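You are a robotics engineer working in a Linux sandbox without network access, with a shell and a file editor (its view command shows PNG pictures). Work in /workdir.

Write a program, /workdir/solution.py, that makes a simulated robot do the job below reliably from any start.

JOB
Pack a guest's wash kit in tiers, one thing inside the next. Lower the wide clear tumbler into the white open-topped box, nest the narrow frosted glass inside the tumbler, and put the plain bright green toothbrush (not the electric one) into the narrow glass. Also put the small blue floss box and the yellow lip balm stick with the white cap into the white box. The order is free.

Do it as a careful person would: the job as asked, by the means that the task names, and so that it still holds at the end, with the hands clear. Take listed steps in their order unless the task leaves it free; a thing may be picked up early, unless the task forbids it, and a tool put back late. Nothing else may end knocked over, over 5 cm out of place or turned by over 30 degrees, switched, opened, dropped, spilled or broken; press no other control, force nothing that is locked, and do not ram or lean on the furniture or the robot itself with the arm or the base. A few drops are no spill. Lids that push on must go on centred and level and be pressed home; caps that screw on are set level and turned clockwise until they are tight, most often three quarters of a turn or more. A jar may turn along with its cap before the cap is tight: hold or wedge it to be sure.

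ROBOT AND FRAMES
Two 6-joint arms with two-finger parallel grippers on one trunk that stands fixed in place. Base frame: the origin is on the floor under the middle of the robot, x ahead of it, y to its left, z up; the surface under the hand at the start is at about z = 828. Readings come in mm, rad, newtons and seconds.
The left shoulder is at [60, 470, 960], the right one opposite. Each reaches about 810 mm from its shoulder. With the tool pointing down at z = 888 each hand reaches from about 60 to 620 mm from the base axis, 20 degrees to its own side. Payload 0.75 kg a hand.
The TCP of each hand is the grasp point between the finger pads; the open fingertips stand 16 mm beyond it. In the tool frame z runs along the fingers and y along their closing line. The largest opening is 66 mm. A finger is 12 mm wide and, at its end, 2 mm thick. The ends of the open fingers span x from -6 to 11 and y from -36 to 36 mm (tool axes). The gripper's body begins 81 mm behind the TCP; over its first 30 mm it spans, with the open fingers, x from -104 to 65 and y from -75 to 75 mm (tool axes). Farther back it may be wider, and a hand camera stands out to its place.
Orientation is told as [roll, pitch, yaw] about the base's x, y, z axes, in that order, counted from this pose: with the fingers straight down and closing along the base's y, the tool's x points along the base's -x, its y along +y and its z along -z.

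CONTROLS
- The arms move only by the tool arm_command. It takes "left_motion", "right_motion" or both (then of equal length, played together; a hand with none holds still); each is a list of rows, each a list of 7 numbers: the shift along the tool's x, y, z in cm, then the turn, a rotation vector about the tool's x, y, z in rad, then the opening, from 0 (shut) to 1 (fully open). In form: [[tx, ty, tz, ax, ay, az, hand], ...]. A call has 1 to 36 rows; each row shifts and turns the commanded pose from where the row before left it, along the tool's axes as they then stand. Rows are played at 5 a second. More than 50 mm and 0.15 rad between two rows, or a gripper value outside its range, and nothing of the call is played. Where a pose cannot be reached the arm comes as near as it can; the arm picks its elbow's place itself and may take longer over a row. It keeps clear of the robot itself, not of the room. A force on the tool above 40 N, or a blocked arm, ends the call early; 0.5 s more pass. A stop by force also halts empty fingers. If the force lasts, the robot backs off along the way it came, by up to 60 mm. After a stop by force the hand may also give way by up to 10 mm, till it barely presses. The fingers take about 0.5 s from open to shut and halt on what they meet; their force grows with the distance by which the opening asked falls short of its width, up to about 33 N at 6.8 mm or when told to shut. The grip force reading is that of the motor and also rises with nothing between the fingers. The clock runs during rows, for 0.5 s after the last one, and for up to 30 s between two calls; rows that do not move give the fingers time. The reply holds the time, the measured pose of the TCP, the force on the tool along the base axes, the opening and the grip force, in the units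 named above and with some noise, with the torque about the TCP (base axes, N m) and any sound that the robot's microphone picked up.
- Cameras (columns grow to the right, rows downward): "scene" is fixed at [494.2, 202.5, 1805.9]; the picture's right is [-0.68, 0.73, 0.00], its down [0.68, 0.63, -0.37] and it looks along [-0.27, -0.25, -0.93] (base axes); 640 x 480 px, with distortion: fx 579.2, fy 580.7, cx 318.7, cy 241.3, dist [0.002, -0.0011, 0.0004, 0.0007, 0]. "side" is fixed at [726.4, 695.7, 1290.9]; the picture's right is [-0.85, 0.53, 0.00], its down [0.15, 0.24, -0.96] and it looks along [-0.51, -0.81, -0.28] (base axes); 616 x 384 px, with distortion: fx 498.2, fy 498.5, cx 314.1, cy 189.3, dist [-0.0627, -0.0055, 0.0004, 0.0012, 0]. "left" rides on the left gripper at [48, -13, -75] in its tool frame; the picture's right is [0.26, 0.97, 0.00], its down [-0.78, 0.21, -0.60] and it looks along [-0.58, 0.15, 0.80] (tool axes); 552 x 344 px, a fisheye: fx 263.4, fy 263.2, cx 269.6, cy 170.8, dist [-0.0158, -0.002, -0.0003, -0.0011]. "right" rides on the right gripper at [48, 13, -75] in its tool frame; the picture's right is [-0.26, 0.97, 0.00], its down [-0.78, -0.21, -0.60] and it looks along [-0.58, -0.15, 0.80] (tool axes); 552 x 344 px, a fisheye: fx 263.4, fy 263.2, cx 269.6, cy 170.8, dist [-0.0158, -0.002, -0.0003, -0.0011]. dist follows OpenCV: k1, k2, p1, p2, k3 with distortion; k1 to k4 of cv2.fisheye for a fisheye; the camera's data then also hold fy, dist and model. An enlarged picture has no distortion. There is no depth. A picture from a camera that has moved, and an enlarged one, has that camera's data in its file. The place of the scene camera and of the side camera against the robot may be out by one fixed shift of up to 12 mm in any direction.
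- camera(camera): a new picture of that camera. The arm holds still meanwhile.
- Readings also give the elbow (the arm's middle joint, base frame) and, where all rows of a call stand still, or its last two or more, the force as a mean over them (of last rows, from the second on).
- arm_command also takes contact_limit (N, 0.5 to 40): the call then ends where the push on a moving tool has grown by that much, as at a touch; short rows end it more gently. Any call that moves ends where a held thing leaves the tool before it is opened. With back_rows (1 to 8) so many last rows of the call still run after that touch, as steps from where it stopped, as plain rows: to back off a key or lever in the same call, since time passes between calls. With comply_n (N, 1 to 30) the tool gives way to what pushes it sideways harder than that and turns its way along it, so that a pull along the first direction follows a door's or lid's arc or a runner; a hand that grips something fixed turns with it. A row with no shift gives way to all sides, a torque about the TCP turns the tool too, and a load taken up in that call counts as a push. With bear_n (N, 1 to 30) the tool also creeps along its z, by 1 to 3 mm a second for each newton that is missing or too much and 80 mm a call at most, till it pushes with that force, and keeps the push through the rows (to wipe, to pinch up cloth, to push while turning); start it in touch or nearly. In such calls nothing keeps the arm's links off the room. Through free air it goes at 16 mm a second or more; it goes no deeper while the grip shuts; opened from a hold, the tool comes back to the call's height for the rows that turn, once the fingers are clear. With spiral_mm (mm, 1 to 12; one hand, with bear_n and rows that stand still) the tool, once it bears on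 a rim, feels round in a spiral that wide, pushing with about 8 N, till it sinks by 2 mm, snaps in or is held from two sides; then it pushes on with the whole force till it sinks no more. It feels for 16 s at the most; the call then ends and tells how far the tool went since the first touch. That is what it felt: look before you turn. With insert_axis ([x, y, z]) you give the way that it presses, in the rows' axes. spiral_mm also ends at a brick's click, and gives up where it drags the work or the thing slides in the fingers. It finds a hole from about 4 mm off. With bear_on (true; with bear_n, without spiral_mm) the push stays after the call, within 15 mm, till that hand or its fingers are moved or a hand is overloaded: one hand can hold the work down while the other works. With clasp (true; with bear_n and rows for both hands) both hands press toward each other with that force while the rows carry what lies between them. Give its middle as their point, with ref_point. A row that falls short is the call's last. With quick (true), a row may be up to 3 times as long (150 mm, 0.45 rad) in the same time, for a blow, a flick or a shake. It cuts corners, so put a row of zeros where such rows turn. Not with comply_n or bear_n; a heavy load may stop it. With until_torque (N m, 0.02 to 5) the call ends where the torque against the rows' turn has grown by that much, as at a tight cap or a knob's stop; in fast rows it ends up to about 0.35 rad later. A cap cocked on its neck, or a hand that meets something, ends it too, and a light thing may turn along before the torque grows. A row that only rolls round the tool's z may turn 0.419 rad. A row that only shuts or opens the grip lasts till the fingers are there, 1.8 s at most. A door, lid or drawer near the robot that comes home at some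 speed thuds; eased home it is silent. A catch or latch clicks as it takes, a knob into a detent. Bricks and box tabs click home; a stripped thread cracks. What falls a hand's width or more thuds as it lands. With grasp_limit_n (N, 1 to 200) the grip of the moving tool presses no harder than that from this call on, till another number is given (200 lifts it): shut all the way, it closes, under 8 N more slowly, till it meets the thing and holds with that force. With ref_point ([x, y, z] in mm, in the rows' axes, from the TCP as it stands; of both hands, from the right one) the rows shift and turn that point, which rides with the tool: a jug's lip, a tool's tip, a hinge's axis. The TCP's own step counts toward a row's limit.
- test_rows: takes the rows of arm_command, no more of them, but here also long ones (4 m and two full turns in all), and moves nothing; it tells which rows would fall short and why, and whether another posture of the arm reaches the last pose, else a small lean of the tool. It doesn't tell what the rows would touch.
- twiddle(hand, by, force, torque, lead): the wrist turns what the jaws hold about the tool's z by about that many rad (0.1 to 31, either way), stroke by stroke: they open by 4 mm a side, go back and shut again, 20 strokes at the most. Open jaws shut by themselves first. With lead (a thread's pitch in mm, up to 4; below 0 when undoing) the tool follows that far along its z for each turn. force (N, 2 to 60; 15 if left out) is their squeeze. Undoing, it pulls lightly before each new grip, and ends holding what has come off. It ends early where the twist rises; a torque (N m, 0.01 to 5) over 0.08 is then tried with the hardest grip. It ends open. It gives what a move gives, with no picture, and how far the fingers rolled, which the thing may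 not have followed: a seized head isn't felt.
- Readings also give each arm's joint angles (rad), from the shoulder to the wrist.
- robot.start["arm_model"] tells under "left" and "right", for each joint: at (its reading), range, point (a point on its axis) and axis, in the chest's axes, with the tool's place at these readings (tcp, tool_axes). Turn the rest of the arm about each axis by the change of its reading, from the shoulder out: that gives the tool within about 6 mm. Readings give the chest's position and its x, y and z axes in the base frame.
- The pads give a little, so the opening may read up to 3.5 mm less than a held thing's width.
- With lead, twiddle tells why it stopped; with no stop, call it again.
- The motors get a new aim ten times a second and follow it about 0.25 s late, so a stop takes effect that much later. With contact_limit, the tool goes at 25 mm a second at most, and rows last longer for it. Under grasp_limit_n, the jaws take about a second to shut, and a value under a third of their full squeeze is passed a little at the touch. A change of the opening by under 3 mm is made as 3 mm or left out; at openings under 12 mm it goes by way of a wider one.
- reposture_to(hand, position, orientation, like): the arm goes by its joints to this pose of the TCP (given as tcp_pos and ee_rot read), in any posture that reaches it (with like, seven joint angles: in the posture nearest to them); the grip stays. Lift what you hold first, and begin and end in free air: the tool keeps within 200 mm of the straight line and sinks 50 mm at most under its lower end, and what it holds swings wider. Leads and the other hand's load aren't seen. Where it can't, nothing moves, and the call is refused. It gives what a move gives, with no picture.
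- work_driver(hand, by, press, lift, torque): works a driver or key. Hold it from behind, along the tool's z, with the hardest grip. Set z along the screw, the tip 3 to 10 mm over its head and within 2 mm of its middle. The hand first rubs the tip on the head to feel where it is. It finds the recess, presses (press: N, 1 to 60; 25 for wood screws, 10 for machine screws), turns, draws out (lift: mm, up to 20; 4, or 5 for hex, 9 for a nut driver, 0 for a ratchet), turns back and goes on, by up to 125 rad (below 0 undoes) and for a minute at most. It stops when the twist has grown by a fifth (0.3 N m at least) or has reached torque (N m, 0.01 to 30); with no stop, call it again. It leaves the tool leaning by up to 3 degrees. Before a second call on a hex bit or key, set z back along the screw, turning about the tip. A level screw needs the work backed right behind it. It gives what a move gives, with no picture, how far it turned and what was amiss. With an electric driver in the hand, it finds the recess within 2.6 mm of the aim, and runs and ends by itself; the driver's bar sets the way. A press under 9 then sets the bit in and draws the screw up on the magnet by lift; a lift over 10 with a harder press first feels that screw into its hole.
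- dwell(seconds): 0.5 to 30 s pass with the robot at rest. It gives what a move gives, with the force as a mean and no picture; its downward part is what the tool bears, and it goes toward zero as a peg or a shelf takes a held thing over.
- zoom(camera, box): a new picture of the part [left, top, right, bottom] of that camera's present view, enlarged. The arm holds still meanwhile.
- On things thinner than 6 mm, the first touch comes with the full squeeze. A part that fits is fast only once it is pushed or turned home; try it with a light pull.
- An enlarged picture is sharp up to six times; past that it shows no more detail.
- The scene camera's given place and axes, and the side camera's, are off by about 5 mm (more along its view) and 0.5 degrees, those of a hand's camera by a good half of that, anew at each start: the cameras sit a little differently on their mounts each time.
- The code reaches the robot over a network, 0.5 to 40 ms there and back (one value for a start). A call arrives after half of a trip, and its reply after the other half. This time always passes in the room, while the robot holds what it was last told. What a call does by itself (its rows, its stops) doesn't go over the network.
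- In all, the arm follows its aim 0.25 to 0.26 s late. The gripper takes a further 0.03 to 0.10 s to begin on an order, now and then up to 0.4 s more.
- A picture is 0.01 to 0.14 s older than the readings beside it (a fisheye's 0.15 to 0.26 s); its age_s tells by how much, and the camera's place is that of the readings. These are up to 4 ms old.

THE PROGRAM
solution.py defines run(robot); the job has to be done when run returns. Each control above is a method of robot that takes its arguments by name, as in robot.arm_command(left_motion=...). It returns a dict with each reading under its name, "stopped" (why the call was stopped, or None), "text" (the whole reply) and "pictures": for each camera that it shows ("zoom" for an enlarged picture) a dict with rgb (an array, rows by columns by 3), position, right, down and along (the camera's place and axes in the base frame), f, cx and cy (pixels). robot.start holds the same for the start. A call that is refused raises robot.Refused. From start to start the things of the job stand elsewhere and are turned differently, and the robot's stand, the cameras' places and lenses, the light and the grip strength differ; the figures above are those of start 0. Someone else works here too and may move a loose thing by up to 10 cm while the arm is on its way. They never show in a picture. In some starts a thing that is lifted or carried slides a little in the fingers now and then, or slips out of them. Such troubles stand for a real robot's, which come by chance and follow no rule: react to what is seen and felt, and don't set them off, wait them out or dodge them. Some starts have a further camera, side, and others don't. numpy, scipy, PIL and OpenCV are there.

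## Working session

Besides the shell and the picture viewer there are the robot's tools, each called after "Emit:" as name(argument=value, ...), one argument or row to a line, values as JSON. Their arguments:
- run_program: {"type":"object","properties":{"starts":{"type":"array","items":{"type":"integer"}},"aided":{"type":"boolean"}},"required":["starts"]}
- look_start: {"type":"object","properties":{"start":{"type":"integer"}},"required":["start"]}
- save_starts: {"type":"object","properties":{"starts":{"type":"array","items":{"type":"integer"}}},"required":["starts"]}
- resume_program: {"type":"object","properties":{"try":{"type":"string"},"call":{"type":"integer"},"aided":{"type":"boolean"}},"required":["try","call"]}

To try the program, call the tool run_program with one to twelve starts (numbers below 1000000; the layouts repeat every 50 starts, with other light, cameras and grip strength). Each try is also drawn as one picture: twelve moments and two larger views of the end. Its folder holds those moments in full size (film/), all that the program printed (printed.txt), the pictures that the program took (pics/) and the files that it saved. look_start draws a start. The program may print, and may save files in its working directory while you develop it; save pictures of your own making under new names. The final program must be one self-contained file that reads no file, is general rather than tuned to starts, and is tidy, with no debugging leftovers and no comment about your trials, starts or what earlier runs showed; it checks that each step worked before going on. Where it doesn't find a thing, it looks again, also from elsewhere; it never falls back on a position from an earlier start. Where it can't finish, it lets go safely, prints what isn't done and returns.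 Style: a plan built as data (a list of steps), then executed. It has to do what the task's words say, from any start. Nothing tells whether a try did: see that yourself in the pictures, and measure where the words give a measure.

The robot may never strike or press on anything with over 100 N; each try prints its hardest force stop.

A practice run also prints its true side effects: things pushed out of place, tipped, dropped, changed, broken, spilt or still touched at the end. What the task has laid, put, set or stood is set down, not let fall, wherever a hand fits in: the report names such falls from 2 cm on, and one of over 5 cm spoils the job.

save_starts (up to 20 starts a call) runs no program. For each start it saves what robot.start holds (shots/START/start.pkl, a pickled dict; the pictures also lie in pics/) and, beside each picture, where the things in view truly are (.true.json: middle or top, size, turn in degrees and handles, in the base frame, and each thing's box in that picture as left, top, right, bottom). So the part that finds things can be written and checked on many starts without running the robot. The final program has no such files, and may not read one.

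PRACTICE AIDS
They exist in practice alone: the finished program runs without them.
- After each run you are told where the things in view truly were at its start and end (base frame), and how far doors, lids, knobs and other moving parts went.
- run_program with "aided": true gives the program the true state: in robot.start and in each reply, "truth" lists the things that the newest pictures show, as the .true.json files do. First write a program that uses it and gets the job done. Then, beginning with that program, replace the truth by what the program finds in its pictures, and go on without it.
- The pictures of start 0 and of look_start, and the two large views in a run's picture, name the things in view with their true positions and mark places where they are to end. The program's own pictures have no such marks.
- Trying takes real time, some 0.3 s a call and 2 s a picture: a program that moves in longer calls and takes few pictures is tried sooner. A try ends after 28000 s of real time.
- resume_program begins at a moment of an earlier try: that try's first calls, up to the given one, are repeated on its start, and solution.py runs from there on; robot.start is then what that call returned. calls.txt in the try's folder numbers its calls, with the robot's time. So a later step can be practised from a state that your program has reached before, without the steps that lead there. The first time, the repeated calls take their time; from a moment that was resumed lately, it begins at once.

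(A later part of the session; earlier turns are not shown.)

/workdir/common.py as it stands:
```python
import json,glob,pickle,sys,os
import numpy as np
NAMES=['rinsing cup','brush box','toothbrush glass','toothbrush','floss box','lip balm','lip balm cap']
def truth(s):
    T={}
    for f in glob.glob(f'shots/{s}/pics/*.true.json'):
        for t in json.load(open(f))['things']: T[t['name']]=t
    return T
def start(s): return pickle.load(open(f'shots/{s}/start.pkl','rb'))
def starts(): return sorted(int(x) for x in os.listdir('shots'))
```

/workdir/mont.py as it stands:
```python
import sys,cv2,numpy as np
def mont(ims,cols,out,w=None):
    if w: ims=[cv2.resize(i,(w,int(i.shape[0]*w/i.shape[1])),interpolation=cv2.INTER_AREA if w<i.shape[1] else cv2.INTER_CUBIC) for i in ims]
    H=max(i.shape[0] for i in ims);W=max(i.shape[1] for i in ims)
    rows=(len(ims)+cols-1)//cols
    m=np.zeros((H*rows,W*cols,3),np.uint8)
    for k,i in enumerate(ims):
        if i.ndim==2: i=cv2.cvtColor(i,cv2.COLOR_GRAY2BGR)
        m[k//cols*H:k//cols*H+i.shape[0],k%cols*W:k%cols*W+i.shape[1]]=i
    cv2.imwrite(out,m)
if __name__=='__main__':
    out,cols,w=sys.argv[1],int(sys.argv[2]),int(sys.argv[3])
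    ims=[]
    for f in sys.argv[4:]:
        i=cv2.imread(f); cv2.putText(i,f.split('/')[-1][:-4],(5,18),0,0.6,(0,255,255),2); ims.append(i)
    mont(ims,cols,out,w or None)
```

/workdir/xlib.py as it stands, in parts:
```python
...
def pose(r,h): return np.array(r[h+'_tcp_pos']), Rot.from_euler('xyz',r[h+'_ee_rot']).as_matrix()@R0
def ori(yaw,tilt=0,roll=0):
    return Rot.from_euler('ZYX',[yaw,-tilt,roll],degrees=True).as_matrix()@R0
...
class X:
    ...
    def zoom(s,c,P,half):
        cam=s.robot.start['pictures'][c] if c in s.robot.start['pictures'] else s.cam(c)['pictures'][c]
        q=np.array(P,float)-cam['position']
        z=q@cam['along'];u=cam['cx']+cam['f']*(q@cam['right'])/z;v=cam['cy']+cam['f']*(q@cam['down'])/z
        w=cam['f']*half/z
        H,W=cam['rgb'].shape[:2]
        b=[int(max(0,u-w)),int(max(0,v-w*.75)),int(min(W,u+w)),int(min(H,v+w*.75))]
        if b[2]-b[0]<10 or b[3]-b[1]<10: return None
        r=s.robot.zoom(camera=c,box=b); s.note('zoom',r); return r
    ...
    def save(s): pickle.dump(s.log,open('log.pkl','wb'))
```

View /workdir/v/a.png

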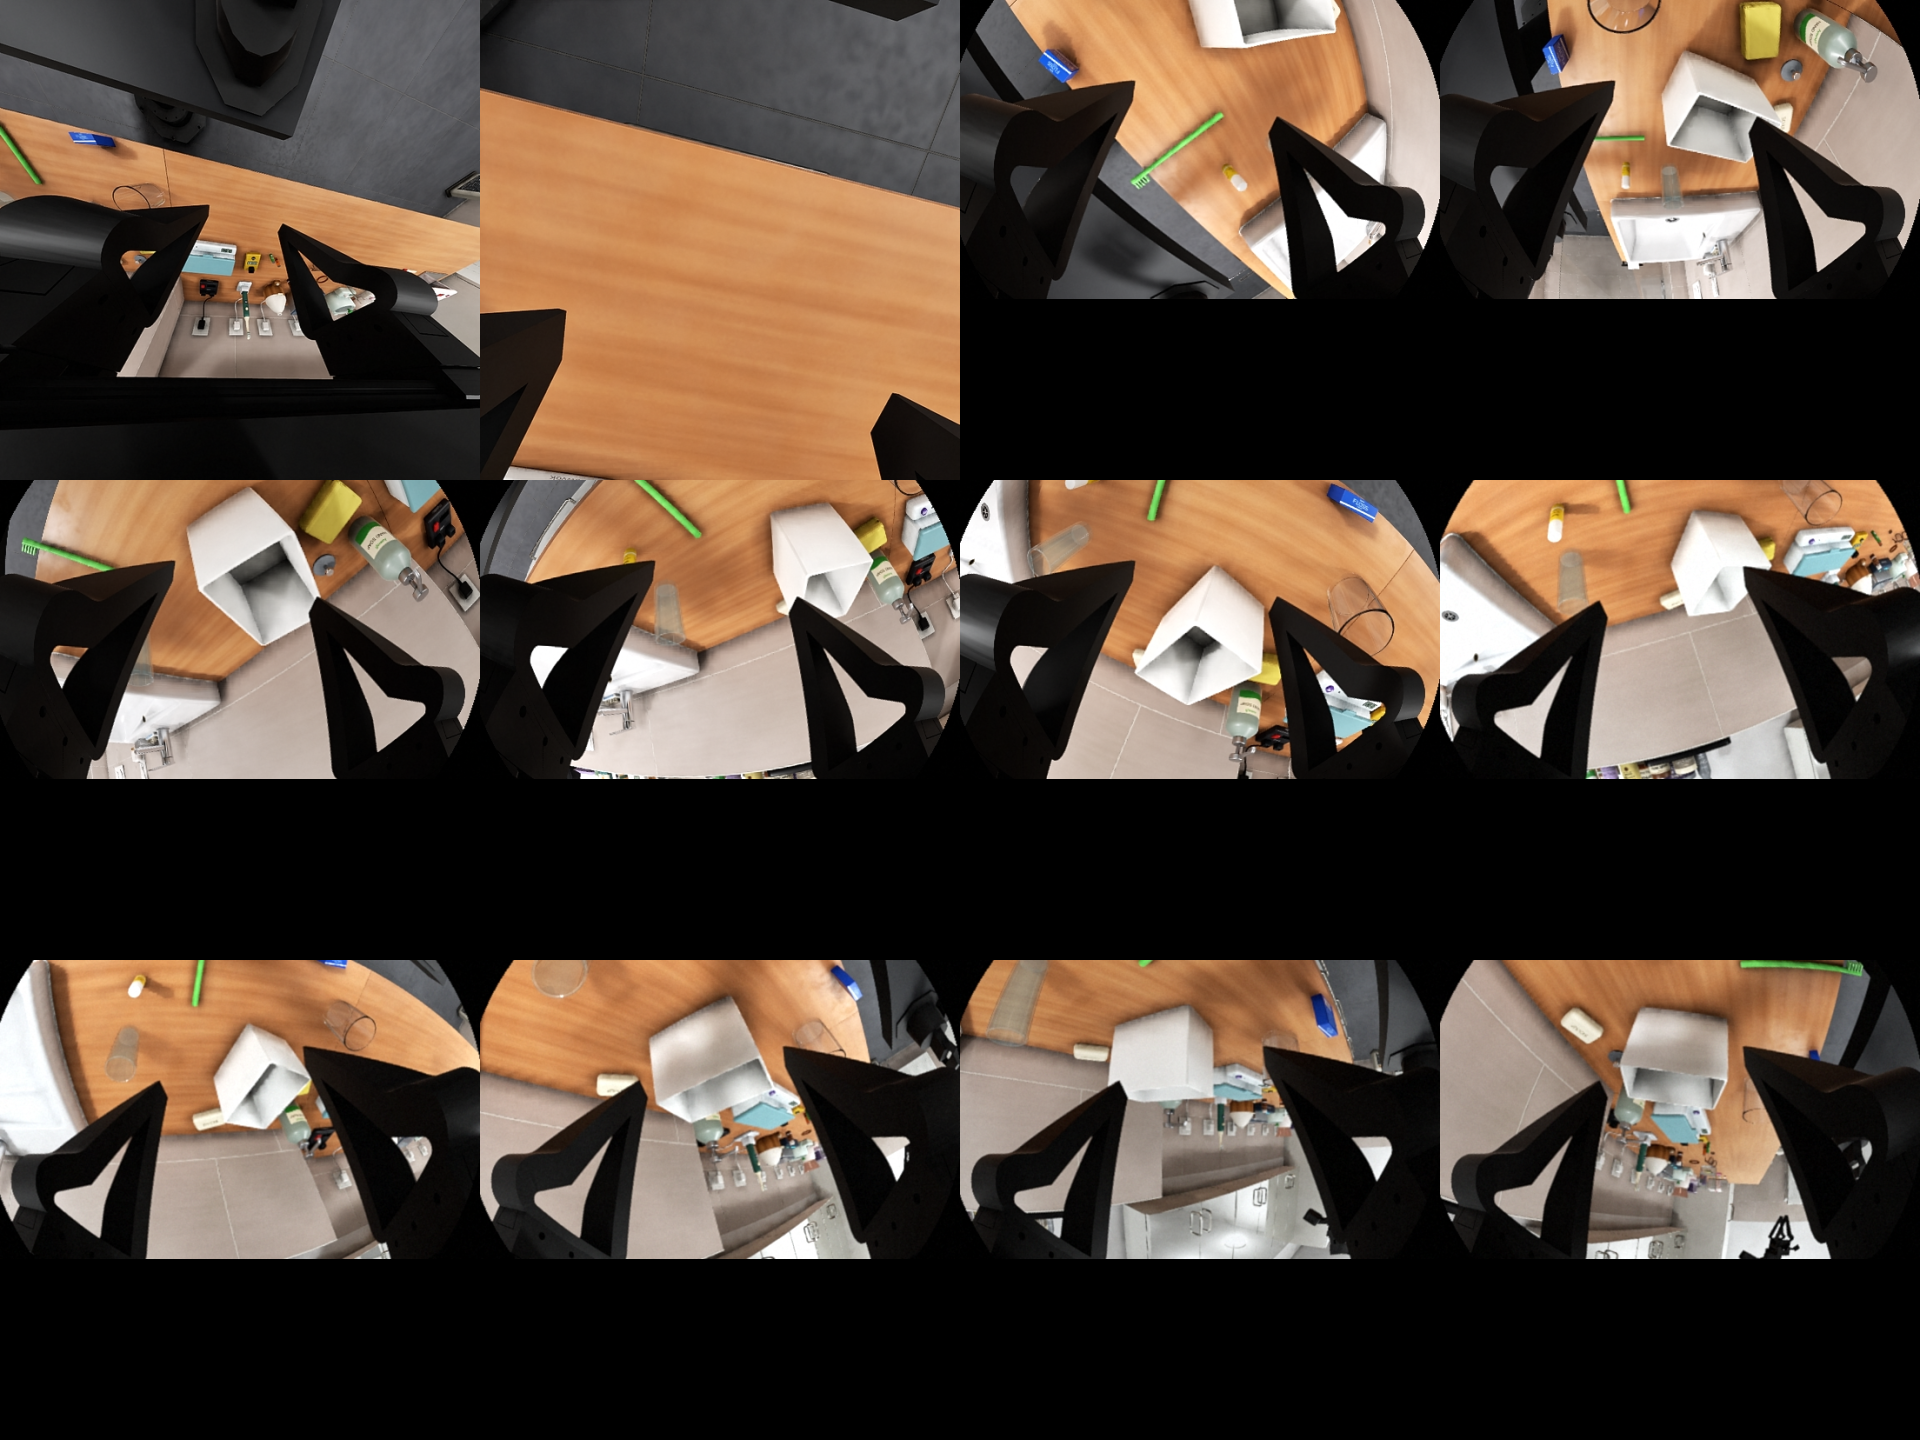

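```bash
cd /workdir && cat > xv.py <<'E'
import numpy as np, cv2, itertools
from scipy.spatial.transform import Rotation as Rot
def rv(v): return Rot.from_rotvec(v).as_matrix()
class View:
    def __init__(s,pic):
        s.pic=pic; s.rgb=cv2.GaussianBlur(pic['rgb'].astype(np.float32),(0,0),0.7)
        s.R=np.array([pic['right'],pic['down'],pic['along']],float); u,_,v=np.linalg.svd(s.R); s.R=u@v
        s.c=np.array(pic['position'],float); s.H,s.W=s.rgb.shape[:2]
        r,g,b=[s.rgb[...,i] for i in range(3)]; mx=s.rgb.max(2)
        sat=(r-b)/(r+b+12)
        lit=np.clip((mx-25)/25,0,1)
        s.maps={'white':np.clip((0.27-np.abs(sat))/0.15,0,1)*np.clip((mx-70)/40,0,1),
          'blue':np.clip((b-r)/(r+b+12)/0.35,0,1),
          'green':np.clip((g-np.maximum(r,b))/(g+15)/0.25,0,1),
          'lum':np.log(mx+15)}
        s.dark=cv2.dilate((mx<38).astype(np.uint8),np.ones((3,3)))
    def pixel(s,q):
        cam=s.pic; k=cam.get('dist'); fy=cam.get('fy',cam['f'])
        X,Y,Z=q[...,0],q[...,1],q[...,2]
        if cam.get('model')=='fisheye':
            r=np.hypot(X,Y)+1e-9; th=np.arctan2(r,Z); t2=th*th; td=th*(1+t2*(k[0]+t2*(k[1]+t2*(k[2]+t2*k[3]))))
            x,y=X/r*td,Y/r*td
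        else:
            x,y=X/Z,Y/Z
            if k is not None:
                r2=x*x+y*y; f=1+k[0]*r2+k[1]*r2**2+k[4]*r2**3
                x,y=x*f+2*k[2]*x*y+k[3]*(r2+2*x*x),y*f+k[2]*(r2+2*y*y)+2*k[3]*x*y
        return np.stack([cam['cx']+cam['f']*x,cam['cy']+fy*y],-1)
    def project(s,P,R=None,c=None):
        return s.pixel((P-(s.c if c is None else c))@(s.R if R is None else R).T)
def samp(m,uv):
    sh=uv.shape[:-1]; u=uv.reshape(-1,2).astype(np.float32); n=len(u); pad=(-n)%1000
    u=np.vstack([u,np.zeros((pad,2),np.float32)]).reshape(-1,1000,2)
    o=cv2.remap(m,u[...,0],u[...,1],cv2.INTER_LINEAR,borderMode=cv2.BORDER_REPLICATE)
    return o.reshape((-1,)+m.shape[2:])[:n].reshape(sh+m.shape[2:])
def circ(r,z,n=48):
    a=np.arange(n)*2*np.pi/n; return np.c_[r*np.cos(a),r*np.sin(a),np.full(n,z)]
def rbox(a,b,z0,z1,r):
    o=[]
    for sx,sy in itertools.product((-1,1),repeat=2):
        for z,rr in((z0,r*.5),(z0+r*.5,r),(z1-r*.5,r),(z1,r*.5)):
            o.append(circ(rr,z,12)+[sx*(a/2-r),sy*(b/2-r),0])
    return np.vstack(o)
def hull(V,c,step):
    d=V.mean(0)-c; d/=np.linalg.norm(d); e1=np.cross(d,[.3,.5,.1]); e1/=np.linalg.norm(e1); e2=np.cross(d,e1)
    q=V-c; z=np.maximum(q@d,1e-3); uv=np.c_[q@e1/z,q@e2/z]
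    idx=cv2.convexHull(uv.astype(np.float32),returnPoints=False)[:,0]
    return along(V[idx],step,V.mean(0),c)
def along(L,step,mid,c):
    L=np.vstack([L,L[:1]]); seg=np.diff(L,axis=0); ln=np.linalg.norm(seg,axis=1); cum=np.r_[0,np.cumsum(ln)]
    t=np.arange(step/2,cum[-1],step); i=np.searchsorted(cum,t)-1
    T=seg[i]/ln[i,None]; P=L[i]+T*(t-cum[i])[:,None]
    N=np.cross(T,P-c); N/=np.linalg.norm(N,axis=1)[:,None]; N*=np.sign(((P-mid)*N).sum(1))[:,None]
    return P,T,N
def model(T,c):
    out=[]
    def W(t,V): return V@Rot.from_euler('z',t['yaw'],degrees=True).as_matrix().T+[*t['centre'][:2],828]
    t=T['brush box']; out.append(('white',*hull(W(t,rbox(150,100,0,125,4)),c,6)))
    V=W(t,np.array([[-71,-46,125],[71,-46,125],[71,46,125],[-71,46,125.]])); out.append(('inner',*along(V,8,V.mean(0),c)))
    out.append(('blue',*hull(W(T['floss box'],rbox(45,18,0,50,1.5)),c,5)))
    out.append(('white',*hull(W(T['lip balm'],np.vstack([circ(9,40),circ(9,64),circ(7,66)])),c,4)))
    V=W(T['rinsing cup'],circ(38.5,91.5)); out.append(('ring',*along(V,5,V.mean(0),c)))
    b=T['toothbrush']['centre']; V=np.vstack([circ(5,-94,16),circ(5,94,16)])[:,[2,0,1]]+[b[0],b[1]+4.5,833]
    P,TT,N=hull(V,c,6); k=P[:,0]>b[0]-60; out.append(('green',P[k],TT[k],N[k]))
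    return out
def normals(v,P,T,N,R,c):
    uv=v.project(P,R,c); t=v.project(P+T*.3,R,c)-uv; n=np.c_[t[:,1],-t[:,0]]; n/=np.linalg.norm(n,axis=1)[:,None]+1e-9
    n*=np.sign(((v.project(P+N*.3,R,c)-uv)*n).sum(1))[:,None]; return uv,n
def score(v,M,R,c,w,Rs,cs):
    S=0
    for kind,P,T,N in M:
        if kind in('inner','ring'): continue
        uv,n=normals(v,P,T,N,R,c)
        U=v.pixel(np.einsum('kij,knj->kni',Rs,P[None]-cs[:,None]))
        m=v.soft[kind]
        ok=(U[...,0]>0)&(U[...,0]<v.W)&(U[...,1]>0)&(U[...,1]<v.H)
        ww=min(w,2.5) if kind=='green' else w
        S=S+((samp(m,U-n*ww)-samp(m,U+n*w))*ok).sum(1)
    return S
def edges(v,M,R,c,L):
    out=[]; s=np.arange(-L-3,L+3.01,.5)
    for kind,P,T,N in M:
        uv,n=normals(v,P,T,N,R,c); U=uv[:,None]+n[:,None]*s[None,:,None]
        ok=(U[...,0].min(1)>1)&(U[...,0].max(1)<v.W-2)&(U[...,1].min(1)>1)&(U[...,1].max(1)<v.H-2)&(((P-c)@R[2])>20)
        if kind!='blue': ok&=samp(v.dark,U[:,::2]).max(1)==0
        C=samp(v.rgb,U); g=np.linalg.norm(C[:,7:-5]-C[:,5:-7],axis=2)
        if kind=='ring':
            l=samp(v.maps['lum'],U); resp=np.minimum(l[:,:-12],l[:,12:])-l[:,6:-6]; thr=.12
        elif kind=='inner':
            l=samp(v.maps['lum'],U); resp=l[:,7:-5]-l[:,5:-7]; thr=.03
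        else:
            m=samp(v.maps[kind],U); resp=g*(m[:,2:-10]-m[:,10:-2]>.3); thr=8
        j=resp.argmax(1); i=np.arange(len(j)); ok&=(resp[i,j]>thr)&(j>0)&(j<resp.shape[1]-1)
        j=np.clip(j,1,resp.shape[1]-2); a,b,d=resp[i,j-1],resp[i,j],resp[i,j+1]
        off=s[6:-6][j]+.25*(a-d)/np.minimum(a-2*b+d,-1e-6)
        out.append((P[ok],(uv+n*off[:,None])[ok],n[ok],np.full(ok.sum(),.5 if kind=='inner' else 1.)))
    return [np.concatenate(x) for x in zip(*out)]
def fitcam(v,T,pivot,rng,d0=np.zeros(6),sig=np.r_[[7]*3,[.055]*3]):
    def cam(d):
        Q=rv(d[...,3:]); return v.R@np.swapaxes(Q,-1,-2),pivot+d[...,:3]+Q@(v.c-pivot)
    mu=d0.copy(); C=np.diag(sig**2)
    for w in(7,5,3,2):
        v.soft={k:cv2.GaussianBlur(v.maps[k],(0,0),w*.6)*(1 if k=='white' else 2) for k in('white','blue','green')}
        R,c=cam(mu); M=model(T,c); D=rng.multivariate_normal(mu,C,1500)
        S=score(v,M,R,c,w,*cam(D))-0.5*(((D-d0)/sig)**2).sum(1); E=D[np.argsort(-S)[:40]]
        mu=E[:10].mean(0); C=np.cov(E.T)*1.5
    d=mu
    for L in(6,4,3,2,2,2):
        R,c=cam(d); M=model(T,c); P,uv,n,w0=edges(v,M,R,c,L)
        f=lambda d:((v.project(P,*cam(d))-uv)*n).sum(1)
        for it in range(3):
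            r=f(d); h=sig*.01; J=np.stack([(f(d+np.eye(6)[i]*h[i])-r)/h[i] for i in range(6)],1)
            w=w0/(1+(r/(L*.25))**2)/.6**2; Hm=J.T@(J*w[:,None]); A=Hm+np.diag(1/(3*sig)**2)
            d=d-np.linalg.solve(A,J.T@(w*r)+(d-d0)/(3*sig)**2)
    return d,np.linalg.inv(A),np.median(np.abs(r)) if len(r) else 9,int((np.abs(r)<1).sum()),cam(d),M,uv
def draw(v,M,R,c,uv,k=2):
    im=cv2.resize(v.pic['rgb'][...,::-1],None,fx=k,fy=k,interpolation=cv2.INTER_CUBIC)
    for kind,P,T,N in M:
        for u in v.project(P,R,c): cv2.circle(im,tuple(np.round((u+.5)*k-.5).astype(int)),1,(255,0,255),-1)
    for u in uv: cv2.circle(im,tuple(np.round((u+.5)*k-.5).astype(int)),1,(0,255,255),-1)
    return im
E
cat > fit2.py <<'E'
from common import *
from xv import *
from xlib import pose
from mont import mont
run=sys.argv[1]
L=pickle.load(open(run+'/log.pkl','rb')); T={t['name']:t for t in L[0][1]['truth']}
rng=np.random.default_rng(0); out=[]; ims=[]; last={}
for k,(tag,r) in enumerate(L):
    if tag=='go': last=r
    if tag!='cam': continue
    h=list(r['pictures'])[0]
    if h=='scene': continue
    v=View(r['pictures'][h]); rr=r if h+'_tcp_pos' in r else last; p,R=pose(rr,h)
    d,C,e,n,(Rc,c),M,uv=fitcam(v,T,p,rng)
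    out.append(dict(h=h,q=np.array(rr[h+'_joint angles']),p=p,R=R,d=d,C=C,e=e,n=n,F=rr[h+'_contact_force'],k=k,Rc0=v.R,c0=v.c))
    print(k,h[0],d[:3].round(1),np.degrees(d[3:]).round(1),'tool',np.degrees(R.T@d[3:]).round(1),'sd',np.sqrt(np.diag(C)[:3]).max().round(1),round(e,2),n)
    ims.append(draw(v,M,Rc,c,uv))
pickle.dump((out,L[0][1]['arm_model']),open(run+'/fit.pkl','wb'))
mont(ims[3::24],2,'v/a.png',900)
print(r.keys())
E
time python3 fit2.py runs/005_start9 | head -50
```

```text
7 l [ 0.9  3.3 -0.1] [ 3.1 -1.4 -2.3] tool [0.6 2.4 3.2] sd 0.7 0.31 163
9 l [-2.8  2.6 -2. ] [ 3.5 -1.2 -2.5] tool [1.2 2.7 3.3] sd 0.3 0.27 226
11 l [-7.3  0.2 -6.8] [ 2.9 -1.5 -3.1] tool [2.4 2.4 2.9] sd 0.3 0.37 117
13 l [-5.7  1.6 -6.3] [ 2.4 -1.5 -3.4] tool [1.4 2.8 3.1] sd 0.2 0.28 134
15 l [-4.   0.9 -4.8] [ 3.4 -1.4 -3. ] tool [0.7 2.8 3.7] sd 0.5 0.23 220
17 l [-8.7 -0.6 -5.7] [ 2.8 -2.  -4. ] tool [1.7 2.5 4.4] sd 0.4 0.28 140
20 l [-8.4 -1.2 -4.9] [ 2.8 -2.  -4.1] tool [1.8 2.5 4.4] sd 0.4 0.29 138
23 l [-9.6 -0.5 -6. ] [ 2.5 -2.2 -4.1] tool [1.5 2.4 4.5] sd 0.4 0.26 136
25 l [-10.5  -3.9  -6.3] [ 2.8 -2.3 -4.3] tool [1.8 1.7 5.1] sd 0.5 0.26 132
27 l [-2.6 -0.5 -4. ] [ 3.5 -1.7 -2.7] tool [-0.1  3.1  3.6] sd 0.5 0.22 193
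29 l [-2.2 -0.1 -3.4] [ 3.5 -0.9 -2.5] tool [0.1 3.1 3.1] sd 0.5 0.23 215
31 l [-6.2 -2.2 -6.3] [ 3.2 -1.  -3.9] tool [1.9 2.8 3.9] sd 0.4 0.25 153
33 l [-5.6 -1.7 -5.2] [ 3.3 -1.3 -3.9] tool [1.  2.8 4.3] sd 0.4 0.3 167
35 l [-4.7 -2.  -4.8] [ 3.9 -1.1 -3.6] tool [0.8 2.6 4.8] sd 0.4 0.29 178
37 l [ 1.  -4.6  0.5] [ 3.6 -2.6 -2.4] tool [-2.1  2.   4.1] sd 0.9 0.14 146
39 l [-4.4 -1.6 -6.1] [ 2.9 -1.8 -2.8] tool [-0.4  3.5  2.7] sd 0.3 0.3 151
41 l [-3.7 -0.8 -3.7] [ 2.9 -1.3 -3.9] tool [-0.7  3.3  3.7] sd 0.4 0.31 142
43 l [-1.2 -2.3 -3.5] [ 3.6 -0.7 -2.5] tool [-1.   3.4  2.7] sd 0.8 0.26 172
46 l [-1.3 -2.5 -3.1] [ 3.6 -0.7 -2.5] tool [-1.   3.4  2.7] sd 0.8 0.23 173
49 l [-1.3 -2.2 -3.5] [ 3.5 -0.7 -2.5] tool [-1.1  3.4  2.7] sd 0.8 0.24 173
51 l [ 1.6 -3.6 -0.6] [ 3.9 -1.5 -2.3] tool [-2.3  2.   3.7] sd 0.4 0.16 143
53 l [ 0.7 -2.7 -1.3] [ 3.9 -1.4 -2.6] tool [-1.9  2.5  3.7] sd 0.6 0.25 156
55 l [ 2.  -4.  -0.2] [ 3.9 -1.5 -1.5] tool [-2.8  1.9  3. ] sd 0.7 0.2 176
57 l [-0.5 -3.  -1.8] [ 3.8 -2.1 -2.2] tool [-3.4  1.3  3.3] sd 0.5 0.21 115
59 l [-2.7 -3.8 -3.7] [ 3.5 -1.  -2.6] tool [-1.6  3.5  2.4] sd 0.8 0.23 155
61 l [-3.1 -3.5 -4.5] [ 3.8 -1.5 -3.2] tool [-1.3  3.   4.1] sd 0.3 0.29 153
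63 l [-3.1 -6.1 -4.3] [ 4.4 -1.9 -3.7] tool [-1.7  3.3  4.7] sd 0.8 0.27 127
65 l [ 5.  -1.9  3.6] [ 3.  -0.3 -2.2] tool [-2.2  1.7  2.4] sd 0.5 0.27 207
67 l [-5.5 -5.5 -4.4] [ 4.4 -2.5 -4. ] tool [-0.9  2.6  5.8] sd 0.4 0.29 141
69 l [ 3.2 -3.9  0.3] [ 3.1 -2.9 -1.9] tool [-3.1 -0.4  3.4] sd 0.8 0.21 121
72 l [ 4.3 -4.   3. ] [ 3.3 -2.4 -2. ] tool [-2.8  0.1  3.5] sd 0.8 0.19 131
75 l [ 3.8 -4.1  1.9] [ 3.3 -2.7 -2. ] tool [-3.2 -0.1  3.5] sd 0.9 0.21 125
77 l [ 7.3 -1.8  1.7] [ 3.3 -1.6 -2.2] tool [-2.9  0.5  3. ] sd 0.9 0.26 198
79 l [ 2.3 -3.1 -0.6] [ 3.7 -2.1 -3. ] tool [-3.1  0.1  4.2] sd 0.4 0.3 153
81 l [ 3.6 -5.1  1.6] [ 4.1 -2.5 -2.9] tool [-1.8 -0.2  5.3] sd 0.3 0.22 145
83 l [ 6.9 -3.2  3. ] [ 3.9 -2.4 -2.5] tool [-2.3 -0.9  4.6] sd 0.5 0.33 184
85 l [ 5.2 -2.1  0.1] [ 3.7 -2.  -3.3] tool [-2.3 -0.6  4.7] sd 0.3 0.23 154
87 l [ 4.  -3.3 -1.7] [ 3.9 -2.  -2.4] tool [-3.5 -0.5  3.6] sd 0.4 0.18 126
89 l [ 7.1 -1.6  5.2] [ 3.2 -0.9 -1.7] tool [-1.9 -1.5  2.8] sd 0.6 0.18 105
91 l [ 6.7 -2.3 -3.6] [ 3.6 -1.4 -2.4] tool [-3.4 -1.1  2.8] sd 0.4 0.24 209
93 l [ 7.9 -1.1 -0.8] [ 3.4 -1.6 -2.7] tool [-2.7 -1.2  3.5] sd 0.5 0.26 197
95 l [10.7 -1.8  4.5] [ 3.4 -2.  -2.1] tool [-2.  -2.   3.5] sd 0.8 0.19 167
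98 l [10.1 -2.1  3.9] [ 3.6 -2.1 -2.2] tool [-2.1 -2.2  3.6] sd 0.7 0.22 160
101 l [11.2 -1.7  5. ] [ 3.5 -1.9 -2. ] tool [-2.1 -1.9  3.5] sd 0.8 0.2 156
103 l [ 7.5 -0.3  5.8] [ 3.1 -1.2 -1.4] tool [-1.6 -2.   2.5] sd 0.7 0.22 153
105 l [ 7.7 -4.3  9. ] [ 3.1 -2.3 -2.1] tool [-0.3 -2.6  3.5] sd 0.5 0.21 132
107 l [ 7.5 -0.   3.4] [ 3.5 -1.9 -2.2] tool [-1.5 -2.4  3.6] sd 0.6 0.28 163
109 l [ 6.6 -0.7 -2.5] [ 3.9 -1.6 -2.1] tool [-2.4 -2.8  2.9] sd 0.6 0.21 151
112 r [1.1 0.2 0.7] [-1.8 -1.3  4.8] tool [-0.6 -0.8 -5.2] sd 0.7 0.17 129
114 r [-0.1  2.5  1.1] [-2.4 -1.8  4.4] tool [ 0.4 -0.8 -5.2] sd 0.4 0.19 137
real	0m41.593s
user	0m38.590s
sys	0m2.755s
```

```bash
cd /workdir && python3 fit2.py runs/005_start3 | tail -1; cat > fit3.py <<'E'
from common import *
from xv import rv,Rot
np.set_printoptions(linewidth=200,suppress=True)
def fk(m,q):
    R=np.eye(3); t=np.zeros(3); ax=[];pt=[]
    for i in range(7):
        a=np.array(m['axis'][i]); p=np.array(m['point'][i])
        if i==2: continue
        a=a/np.linalg.norm(a); ax.append(R@a); pt.append(R@p+t)
        Q=rv(a*(q[i]-m['at'][i])); t=R@(p-Q@p)+t; R=R@Q
    return R@m['tcp']+t+[0,0,960],R@np.array(m['tool_axes']).T,np.array(ax),np.array(pt)+[0,0,960]
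def gtorque(ax,pt,p,R):
    coms=[(1,(pt[1]*.3+pt[2]*.7),.8),(2,pt[2]*.6+pt[4]*.4,.35),(3,pt[2]*.2+pt[4]*.8,.4),(4,pt[4]+R[:,2]*50,.12),(5,p-R[:,2]*115-R[:,0]*10,.45)]
    return np.array([sum(np.cross(c-pt[j],[0,0,-9.81e-3*m])@ax[j] for k,c,m in coms if k>=j) for j in range(6)])
def design(o,M,terms):
    p,R,ax,pt=fk(M[o['h']],o['q']); J=np.vstack([np.cross(ax,o['p']-pt).T,ax.T]); tq=gtorque(ax,pt,p,R); B=[];S=[]
    if 'off' in terms: B.append(J); S+=[.05]*6
    if 'mount' in terms: B.append(np.block([[R,np.zeros((3,3))],[np.zeros((3,3)),R]])); S+=[3]*3+[.02]*3
    if 'flex' in terms: B.append((J*tq)[:,1:]); S+=[.01,.02,.05,.05,.1]
    if 'base' in terms: B.append(np.eye(6)); S+=[5]*3+[.02]*3
    if 'sign' in terms: B.append((J*np.tanh(tq/.03))[:,3:]); S+=[.01]*3
    if 'gain' in terms: B.append(J*np.delete(o['q'],2)); S+=[.02]*6
    if 'sin' in terms: q=np.delete(o['q'],2); B+=[J*np.sin(q),J*np.cos(q)]; S+=[.02]*12
    return np.hstack(B),np.array(S),np.linalg.norm(p-o['p'])
if __name__=='__main__':
  for run in sys.argv[1:]:
    O,M=pickle.load(open(run+'/fit.pkl','rb'))
    for h in('left','right'):
        oo=[o for o in O if o['h']==h and o['n']>90 and o['e']<.45]
        for terms in (['off','mount'],['off','mount','base'],['off','mount','flex'],['off','mount','flex','base'],['off','mount','flex','sign'],['off','mount','flex','gain']):
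            A=[design(o,M,terms) for o in oo]; S=A[0][1]; w=np.ones(len(oo))
            W=[np.linalg.inv(o['C']*4+np.diag([.5]*3+[.002]*3)**2) for o in oo]
            for it in range(5):
                H=np.diag(1/S**2)+sum(k*a[0].T@Wi@a[0] for k,a,Wi in zip(w,A,W)); x=np.linalg.solve(H,sum(k*a[0].T@Wi@o['d'] for k,a,Wi,o in zip(w,A,W,oo)))
                r=np.array([o['d']-a[0]@x for a,o in zip(A,oo)]); w=1/(1+np.array([ri@Wi@ri for ri,Wi in zip(r,W)])/20)
            print(run[-6:],h,len(oo),'+'.join(terms),'res',(1.48*np.median(np.abs(r),0)*[1,1,1,57,57,57]).round(2),'off',np.degrees(x[:6]).round(1),'mnt',x[6:9].round(1),np.degrees(x[9:12]).round(1),(x[12:]*np.where(S[12:]>1,1,57.3)).round(1))
        print('fk err',max(a[2] for a in A))
E
python3 fit3.py runs/005_start9 runs/005_start3
```

```text
dict_keys(['stopped', 'text', 'clock', 'left_tcp_pos', 'left_ee_rot', 'left_contact_force', 'left_wrist_torque', 'left_gripper_width', 'left_finger_force', 'left_joint angles', 'left_elbow', 'right_tcp_pos', 'right_ee_rot', 'right_contact_force', 'right_wrist_torque', 'right_gripper_width', 'right_finger_force', 'right_joint angles', 'right_elbow', "right joints allow a turn about the tool's z of", 'chest position', 'chest axes', 'truth', 'pictures'])
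start9 left 48 off+mount res [1.43 0.82 1.1  0.16 0.32 0.13] off [ 0.7  0.8 -0.8 -2.9  1.4 -2.1] mnt [-4.1 -4.   0.1] [-0.3  0.1  0.3] []
start9 left 48 off+mount+base res [0.83 0.93 0.71 0.18 0.23 0.13] off [ 0.9  0.4 -0.5 -3.1  1.5 -2.2] mnt [-3.5 -4.4 -1.3] [-0.3  0.1  0.4] [ 3.3 -1.4 -1.7 -0.3  0.3  0.3]
start9 left 48 off+mount+flex res [1.34 0.82 1.04 0.17 0.31 0.12] off [ 0.8  1.1 -1.  -3.   1.4 -2.1] mnt [-3.9 -4.  -0.2] [-0.2  0.1  0.3] [-0.   0.  -0.1  0.5 -3. ]
start9 left 48 off+mount+flex+base res [0.73 0.96 0.7  0.18 0.24 0.14] off [ 0.9  0.4 -0.6 -3.1  1.4 -2.2] mnt [-3.5 -4.4 -0.6] [-0.3  0.1  0.4] [ 0.   0.1  0.4  0.3 -1.5  3.2 -1.5 -0.4 -0.3  0.3  0.3]
start9 left 48 off+mount+flex+sign res [1.34 0.76 1.02 0.17 0.3  0.12] off [ 0.8  1.1 -1.1 -3.   1.4 -2.1] mnt [-3.9 -4.  -0.2] [-0.2  0.1  0.3] [-0.1  0.   0.2  0.5 -0.3 -0.1 -0.  -0.1]
start9 left 48 off+mount+flex+gain res [1.22 0.77 0.89 0.17 0.28 0.14] off [ 1.   1.  -1.2 -2.9  1.4 -2.1] mnt [-3.4 -4.1 -0.8] [-0.3  0.1  0.3] [ 0.   0.  -1.4  0.4  1.2 -0.3 -0.3  0.  -0.6  0.  -0.1]
fk err 0.8583099759195186
start9 right 47 off+mount res [0.92 1.35 1.17 0.34 0.27 0.24] off [ 0.6 -0.  -0.1 -1.5 -0.  -3.5] mnt [-0.4  0.7  1.1] [-0.1  0.2 -0.6] []
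start9 right 47 off+mount+base res [0.9  1.23 1.03 0.34 0.14 0.2 ] off [ 0.9 -0.1 -0.2 -1.8 -0.  -3.6] mnt [-0.9  1.5  0.7] [ 0.2  0.2 -0.6] [ 1.9 -2.2 -2.3  0.3  0.6 -0.3]
start9 right 47 off+mount+flex res [0.94 1.37 1.12 0.36 0.23 0.22] off [ 0.6 -0.2  0.5 -1.5 -0.1 -3.5] mnt [-0.8  0.7  1.7] [-0.1  0.1 -0.6] [ 0.  -0.2  0.7  0.3 -0.8]
start9 right 47 off+mount+flex+base res [0.8  1.08 1.01 0.32 0.14 0.2 ] off [ 1.  -0.3  0.3 -1.9 -0.1 -3.6] mnt [-0.7  1.6  1.5] [ 0.2  0.2 -0.6] [ 0.  -0.1  0.5  0.3  0.2  2.4 -1.8 -0.9  0.4  0.6 -0.3]
start9 right 47 off+mount+flex+sign res [0.96 1.36 1.1  0.36 0.24 0.22] off [ 0.6 -0.2  0.5 -1.5 -0.1 -3.5] mnt [-0.9  0.7  1.7] [-0.1  0.1 -0.6] [ 0.  -0.2  0.6  0.2  0.   0.   0.1 -0.1]
start9 right 47 off+mount+flex+gain res [0.91 1.4  1.14 0.37 0.23 0.22] off [ 0.7 -0.3  0.8 -1.5 -0.2 -3.5] mnt [-0.9  0.6  1.1] [-0.1  0.1 -0.6] [ 0.  -0.2  1.   0.4 -2.2 -0.1 -0.2 -0.   0.1  0.   0. ]
fk err 1.080045913995304
start3 left 48 off+mount res [1.26 1.14 1.33 0.21 0.3  0.14] off [ 0.9  0.8 -0.7 -3.3  0.9 -3.5] mnt [-3.7 -2.1  2.5] [0.4 0.1 0.6] []
start3 left 48 off+mount+base res [0.55 0.71 0.6  0.14 0.15 0.11] off [ 1.   0.2 -0.1 -3.6  0.9 -3.7] mnt [-2.4 -2.4  1. ] [ 0.2 -0.   0.6] [ 3.6 -3.6 -2.  -0.2  0.6  0.3]
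start3 left 48 off+mount+flex res [1.3  1.18 0.96 0.2  0.29 0.16] off [ 0.9  1.4 -1.  -3.3  0.9 -3.5] mnt [-3.4 -2.2  1.7] [0.4 0.1 0.6] [-0.1  0.  -0.4 -0.1 -4.1]
start3 left 48 off+mount+flex+base res [0.55 0.71 0.54 0.13 0.16 0.13] off [ 1.   0.1 -0.1 -3.6  1.  -3.8] mnt [-2.3 -2.3  1.6] [ 0.2 -0.1  0.6] [ 0.   0.   0.5 -0.3 -2.8  3.9 -3.9 -0.8 -0.3  0.5  0.2]
start3 left 48 off+mount+flex+sign res [1.36 1.17 0.95 0.18 0.3  0.18] off [ 0.9  1.4 -1.  -3.3  1.  -3.5] mnt [-3.4 -2.1  1.7] [0.4 0.1 0.6] [-0.1  0.   0.  -0.1 -0.7 -0.1 -0.  -0.1]
start3 left 48 off+mount+flex+gain res [0.99 0.81 0.82 0.2  0.27 0.2 ] off [ 1.4  1.4 -1.  -3.3  0.7 -3.5] mnt [-2.7 -2.1  0.7] [0.4 0.  0.6] [-0.  -0.2 -0.5  0.3  4.8 -0.5 -0.1  0.3 -0.2  0.2 -0.2]
fk err 1.0459641677405964
start3 right 48 off+mount res [1.95 1.41 1.87 0.33 0.37 0.19] off [-0.6  0.6 -0.6 -0.   2.6 -1.3] mnt [-8.9 -5.3 10.1] [-0.3 -0.1 -0.2] []
start3 right 48 off+mount+base res [0.81 0.63 0.92 0.13 0.23 0.12] off [ 0.2  0.2 -0.1 -0.2  2.7 -0.9] mnt [-6.7 -3.3  8.6] [ 0.1 -0.2 -0.1] [10.1 -0.7 -0.3  0.2  0.4 -0.1]
start3 right 48 off+mount+flex res [1.53 1.3  1.21 0.38 0.32 0.19] off [-0.6  1.3 -0.5 -0.1  2.7 -1.3] mnt [-8.1 -5.4  9.4] [-0.4 -0.1 -0.3] [-0.1 -0.1 -0.7  0.4 -0.9]
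start3 right 48 off+mount+flex+base res [0.83 0.57 1.02 0.15 0.22 0.12] off [ 0.2 -0.3  0.2 -0.2  2.8 -0.9] mnt [-6.5 -3.3  7.5] [ 0.1 -0.2 -0.1] [ 0.  -0.  -0.3 -0.3 -0.2 10.9  0.4 -2.6  0.1  0.4 -0.1]
start3 right 48 off+mount+flex+sign res [1.57 1.28 1.22 0.37 0.34 0.2 ] off [-0.6  1.3 -0.5 -0.   2.7 -1.3] mnt [-8.1 -5.4  9.4] [-0.4 -0.1 -0.3] [-0.1 -0.1 -0.4  0.5 -0.1 -0.1 -0.1 -0. ]
start3 right 48 off+mount+flex+gain res [1.34 1.55 1.4  0.37 0.29 0.2 ] off [-0.   1.4 -0.5 -0.   2.2 -1.3] mnt [-7.4 -5.3  7.2] [-0.3 -0.1 -0.2] [-0.  -0.4  0.2  1.   6.3 -0.6 -0.2  0.2  0.2  0.3 -0.2]
fk err 1.1151125193886622
```

```bash
cd /workdir && cat > e3.py <<'E'
def run(robot):
    x=X(robot); rng=np.random.default_rng(2); rec=[]
    x.go('right',[300,-480,1140],ori(0),quiet=True)
    def go(p,R,**k):
        r=x.go('left',p,R,quiet=True,**k); rec.append((np.array(p,float),R,r['left_joint angles'],pose(r,'left'),r['left_contact_force'],r['clock'],r['stopped']))
    for c,R in (([400,200,1040],ori(-30,5)),([500,100,1040],ori(-20,30)),([300,300,1020],ori(40,0))):
        c=np.array(c,float); go(c,R)
        for ax in range(3):
            for o in [5,10,15,20,25,25,25,20,15,10,5,0,-5,-10,-15,-20,-20,-15,-10,-5,0]:
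                go(c+np.eye(3)[ax]*o,R)
        for ax in range(3):
            for o in [1,2,3,4,3,2,1,0,-1,-2,-1,0]:
                go(c,R@Rot.from_rotvec(np.eye(3)[ax]*np.radians(o)).as_matrix())
    pickle.dump(rec,open('rec.pkl','wb'))
    x.log=x.log[:1]
    cam=robot.start['pictures']['side']
    for P,yaw,g in (([420,200,1060],55,1),([420,200,1060],55,0),([420,200,1060],-35,0),([420,200,1060],-125,0),([420,200,1060],10,1)):
        P=np.array(P,float); d=P-cam['position']; el=np.degrees(np.arctan2(-d[2]-40,np.hypot(d[0],d[1]))); az=np.degrees(np.arctan2(-d[1],-d[0]))
        ax=np.array([-np.sin(np.radians(az)),np.cos(np.radians(az)),0])
        R=Rot.from_rotvec(-ax*np.radians(el)).as_matrix()@ori(yaw-55+az)
        x.go('left',P+[0,0,30],R,g,quiet=True); x.go('left',P,R,g,still=4); x.zoom('side',P+[0,0,60],150); x.cam('left')
    x.cam('scene')
    x.save()
E
cat xlib.py e3.py > solution.py
```

```text
(no output)
```

Emit:
run_program(
  starts=[0],
)

```text
start 0: the program ran to its end; ended at 243 s after 322 calls; force stops 0; side effects: none; picture: runs/006_start0/film.png
truly, at the start (base frame, mm): rinsing cup middle [306.0, 235.0, 874.0], turned -5.0 degrees; brush box middle [502.0, 63.0, 890.0], turned -3.0 degrees; toothbrush glass middle [581.0, -44.0, 881.0], turned 89.0 degrees; toothbrush middle [284.0, -20.0, 833.0], turned -90.0 degrees; floss box middle [364.0, 116.0, 853.0], turned -149.0 degrees; lip balm middle [330.0, -110.0, 856.0], turned -90.0 degrees; lip balm cap middle [330.0, -110.0, 881.0], turned -90.0 degrees; soap dispenser pump middle [638.0, 270.0, 988.0], slid to -0.0 (shut 0.0, open 14.0); cleaning sponge middle [550.0, 240.0, 843.0]; ultraviolet box start button middle [513.0, 390.0, 861.0],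 slid to -0.0 (shut 0.0, open 3.0); soap dispenser middle [650.0, 270.0, 895.0], turned -90.0 degrees
truly, at the end (base frame, mm): rinsing cup middle [306.0, 235.0, 874.0], turned -5.0 degrees; brush box middle [502.0, 63.0, 890.0], turned -3.0 degrees; toothbrush glass middle [581.0, -44.0, 881.0], turned 89.0 degrees; toothbrush middle [284.0, -20.0, 833.0], turned -90.0 degrees; floss box middle [364.0, 116.0, 853.0], turned -149.0 degrees; lip balm middle [330.0, -110.0, 856.0], turned -90.0 degrees; soap dispenser pump middle [638.0, 270.0, 988.0], slid to -0.0 (shut 0.0, open 14.0); cleaning sponge middle [550.0, 240.0, 843.0]; ultraviolet box start button middle [513.0, 390.0, 861.0], slid to -0.0 (shut 0.0, open 3.0); soap dispenser middle [650.0, 270.0, 895.0], turned -90.0 degrees; ultraviolet box lid middle [584.0, 470.0, 885.0], turned to -0.0 degrees (shut 0.0, open 100.0); soap bar middle [670.0, 50.0, 841.0], turned -70.0 degrees; ultraviolet box middle [566.0, 470.0, 853.0], turned -90.0 degrees; lip balm cap middle [330.0, -110.0, 881.0], turned -90.0 degrees; basin tap lever middle [675.0, -575.0, 1027.0], turned to -0.0 degrees (shut 0.0, open 26.0)
truly, parts that move: soap dispenser pump slides from 0 (shut) to 14 (open) mm: -0 at the start, -0 to -0 on the way, -0 at the end; ultraviolet box start button slides from 0 (shut) to 3 (open) mm: -0 at the start, -0 to -0 on the way, -0 at the end; basin tap lever turns from 0 (shut) to 26 (open) degrees: -0 at the start, -0 to -0 on the way, -0 at the end; ultraviolet box lid turns from 0 (shut) to 100 (open) degrees: -0 at the start, -0 to -0 on the way, -0 at the end
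2 left cmd [ 420.  200. 1060.] err [ 0.1  0.4 -2.5] [0.4 0.7 0.1] w 65.9 0.1 F [11.5, -10.3, 7.0] t 224.6 None reach 544
6 left cmd [ 420.  200. 1060.] err [ 0.4 -0.7 -2.9] [ 0.1  0.6 -0.2] w 0.0 24.5 F [11.9, -11.3, 9.6] t 227.4 None reach 544
10 left cmd [ 420.  200. 1060.] err [ 2.1 -0.9 -1. ] [ 0.2  0.2 -0.1] w 0.0 24.4 F [8.1, -9.4, 7.1] t 232.2 None reach 544
14 left cmd [ 420.  200. 1060.] err [ 1.6 -0.7 -5.6] [ 0.4  0.8 -0.2] w 0.0 24.7 F [13.2, -13.7, 8.2] t 237.1 None reach 544
18 left cmd [ 420.  200. 1060.] err [ 1.8 -0.4 -8.4] [ 0.5  0.7 -0.2] w 65.9 0.0 F [12.6, -15.2, 7.6] t 243.1 None reach 544
```

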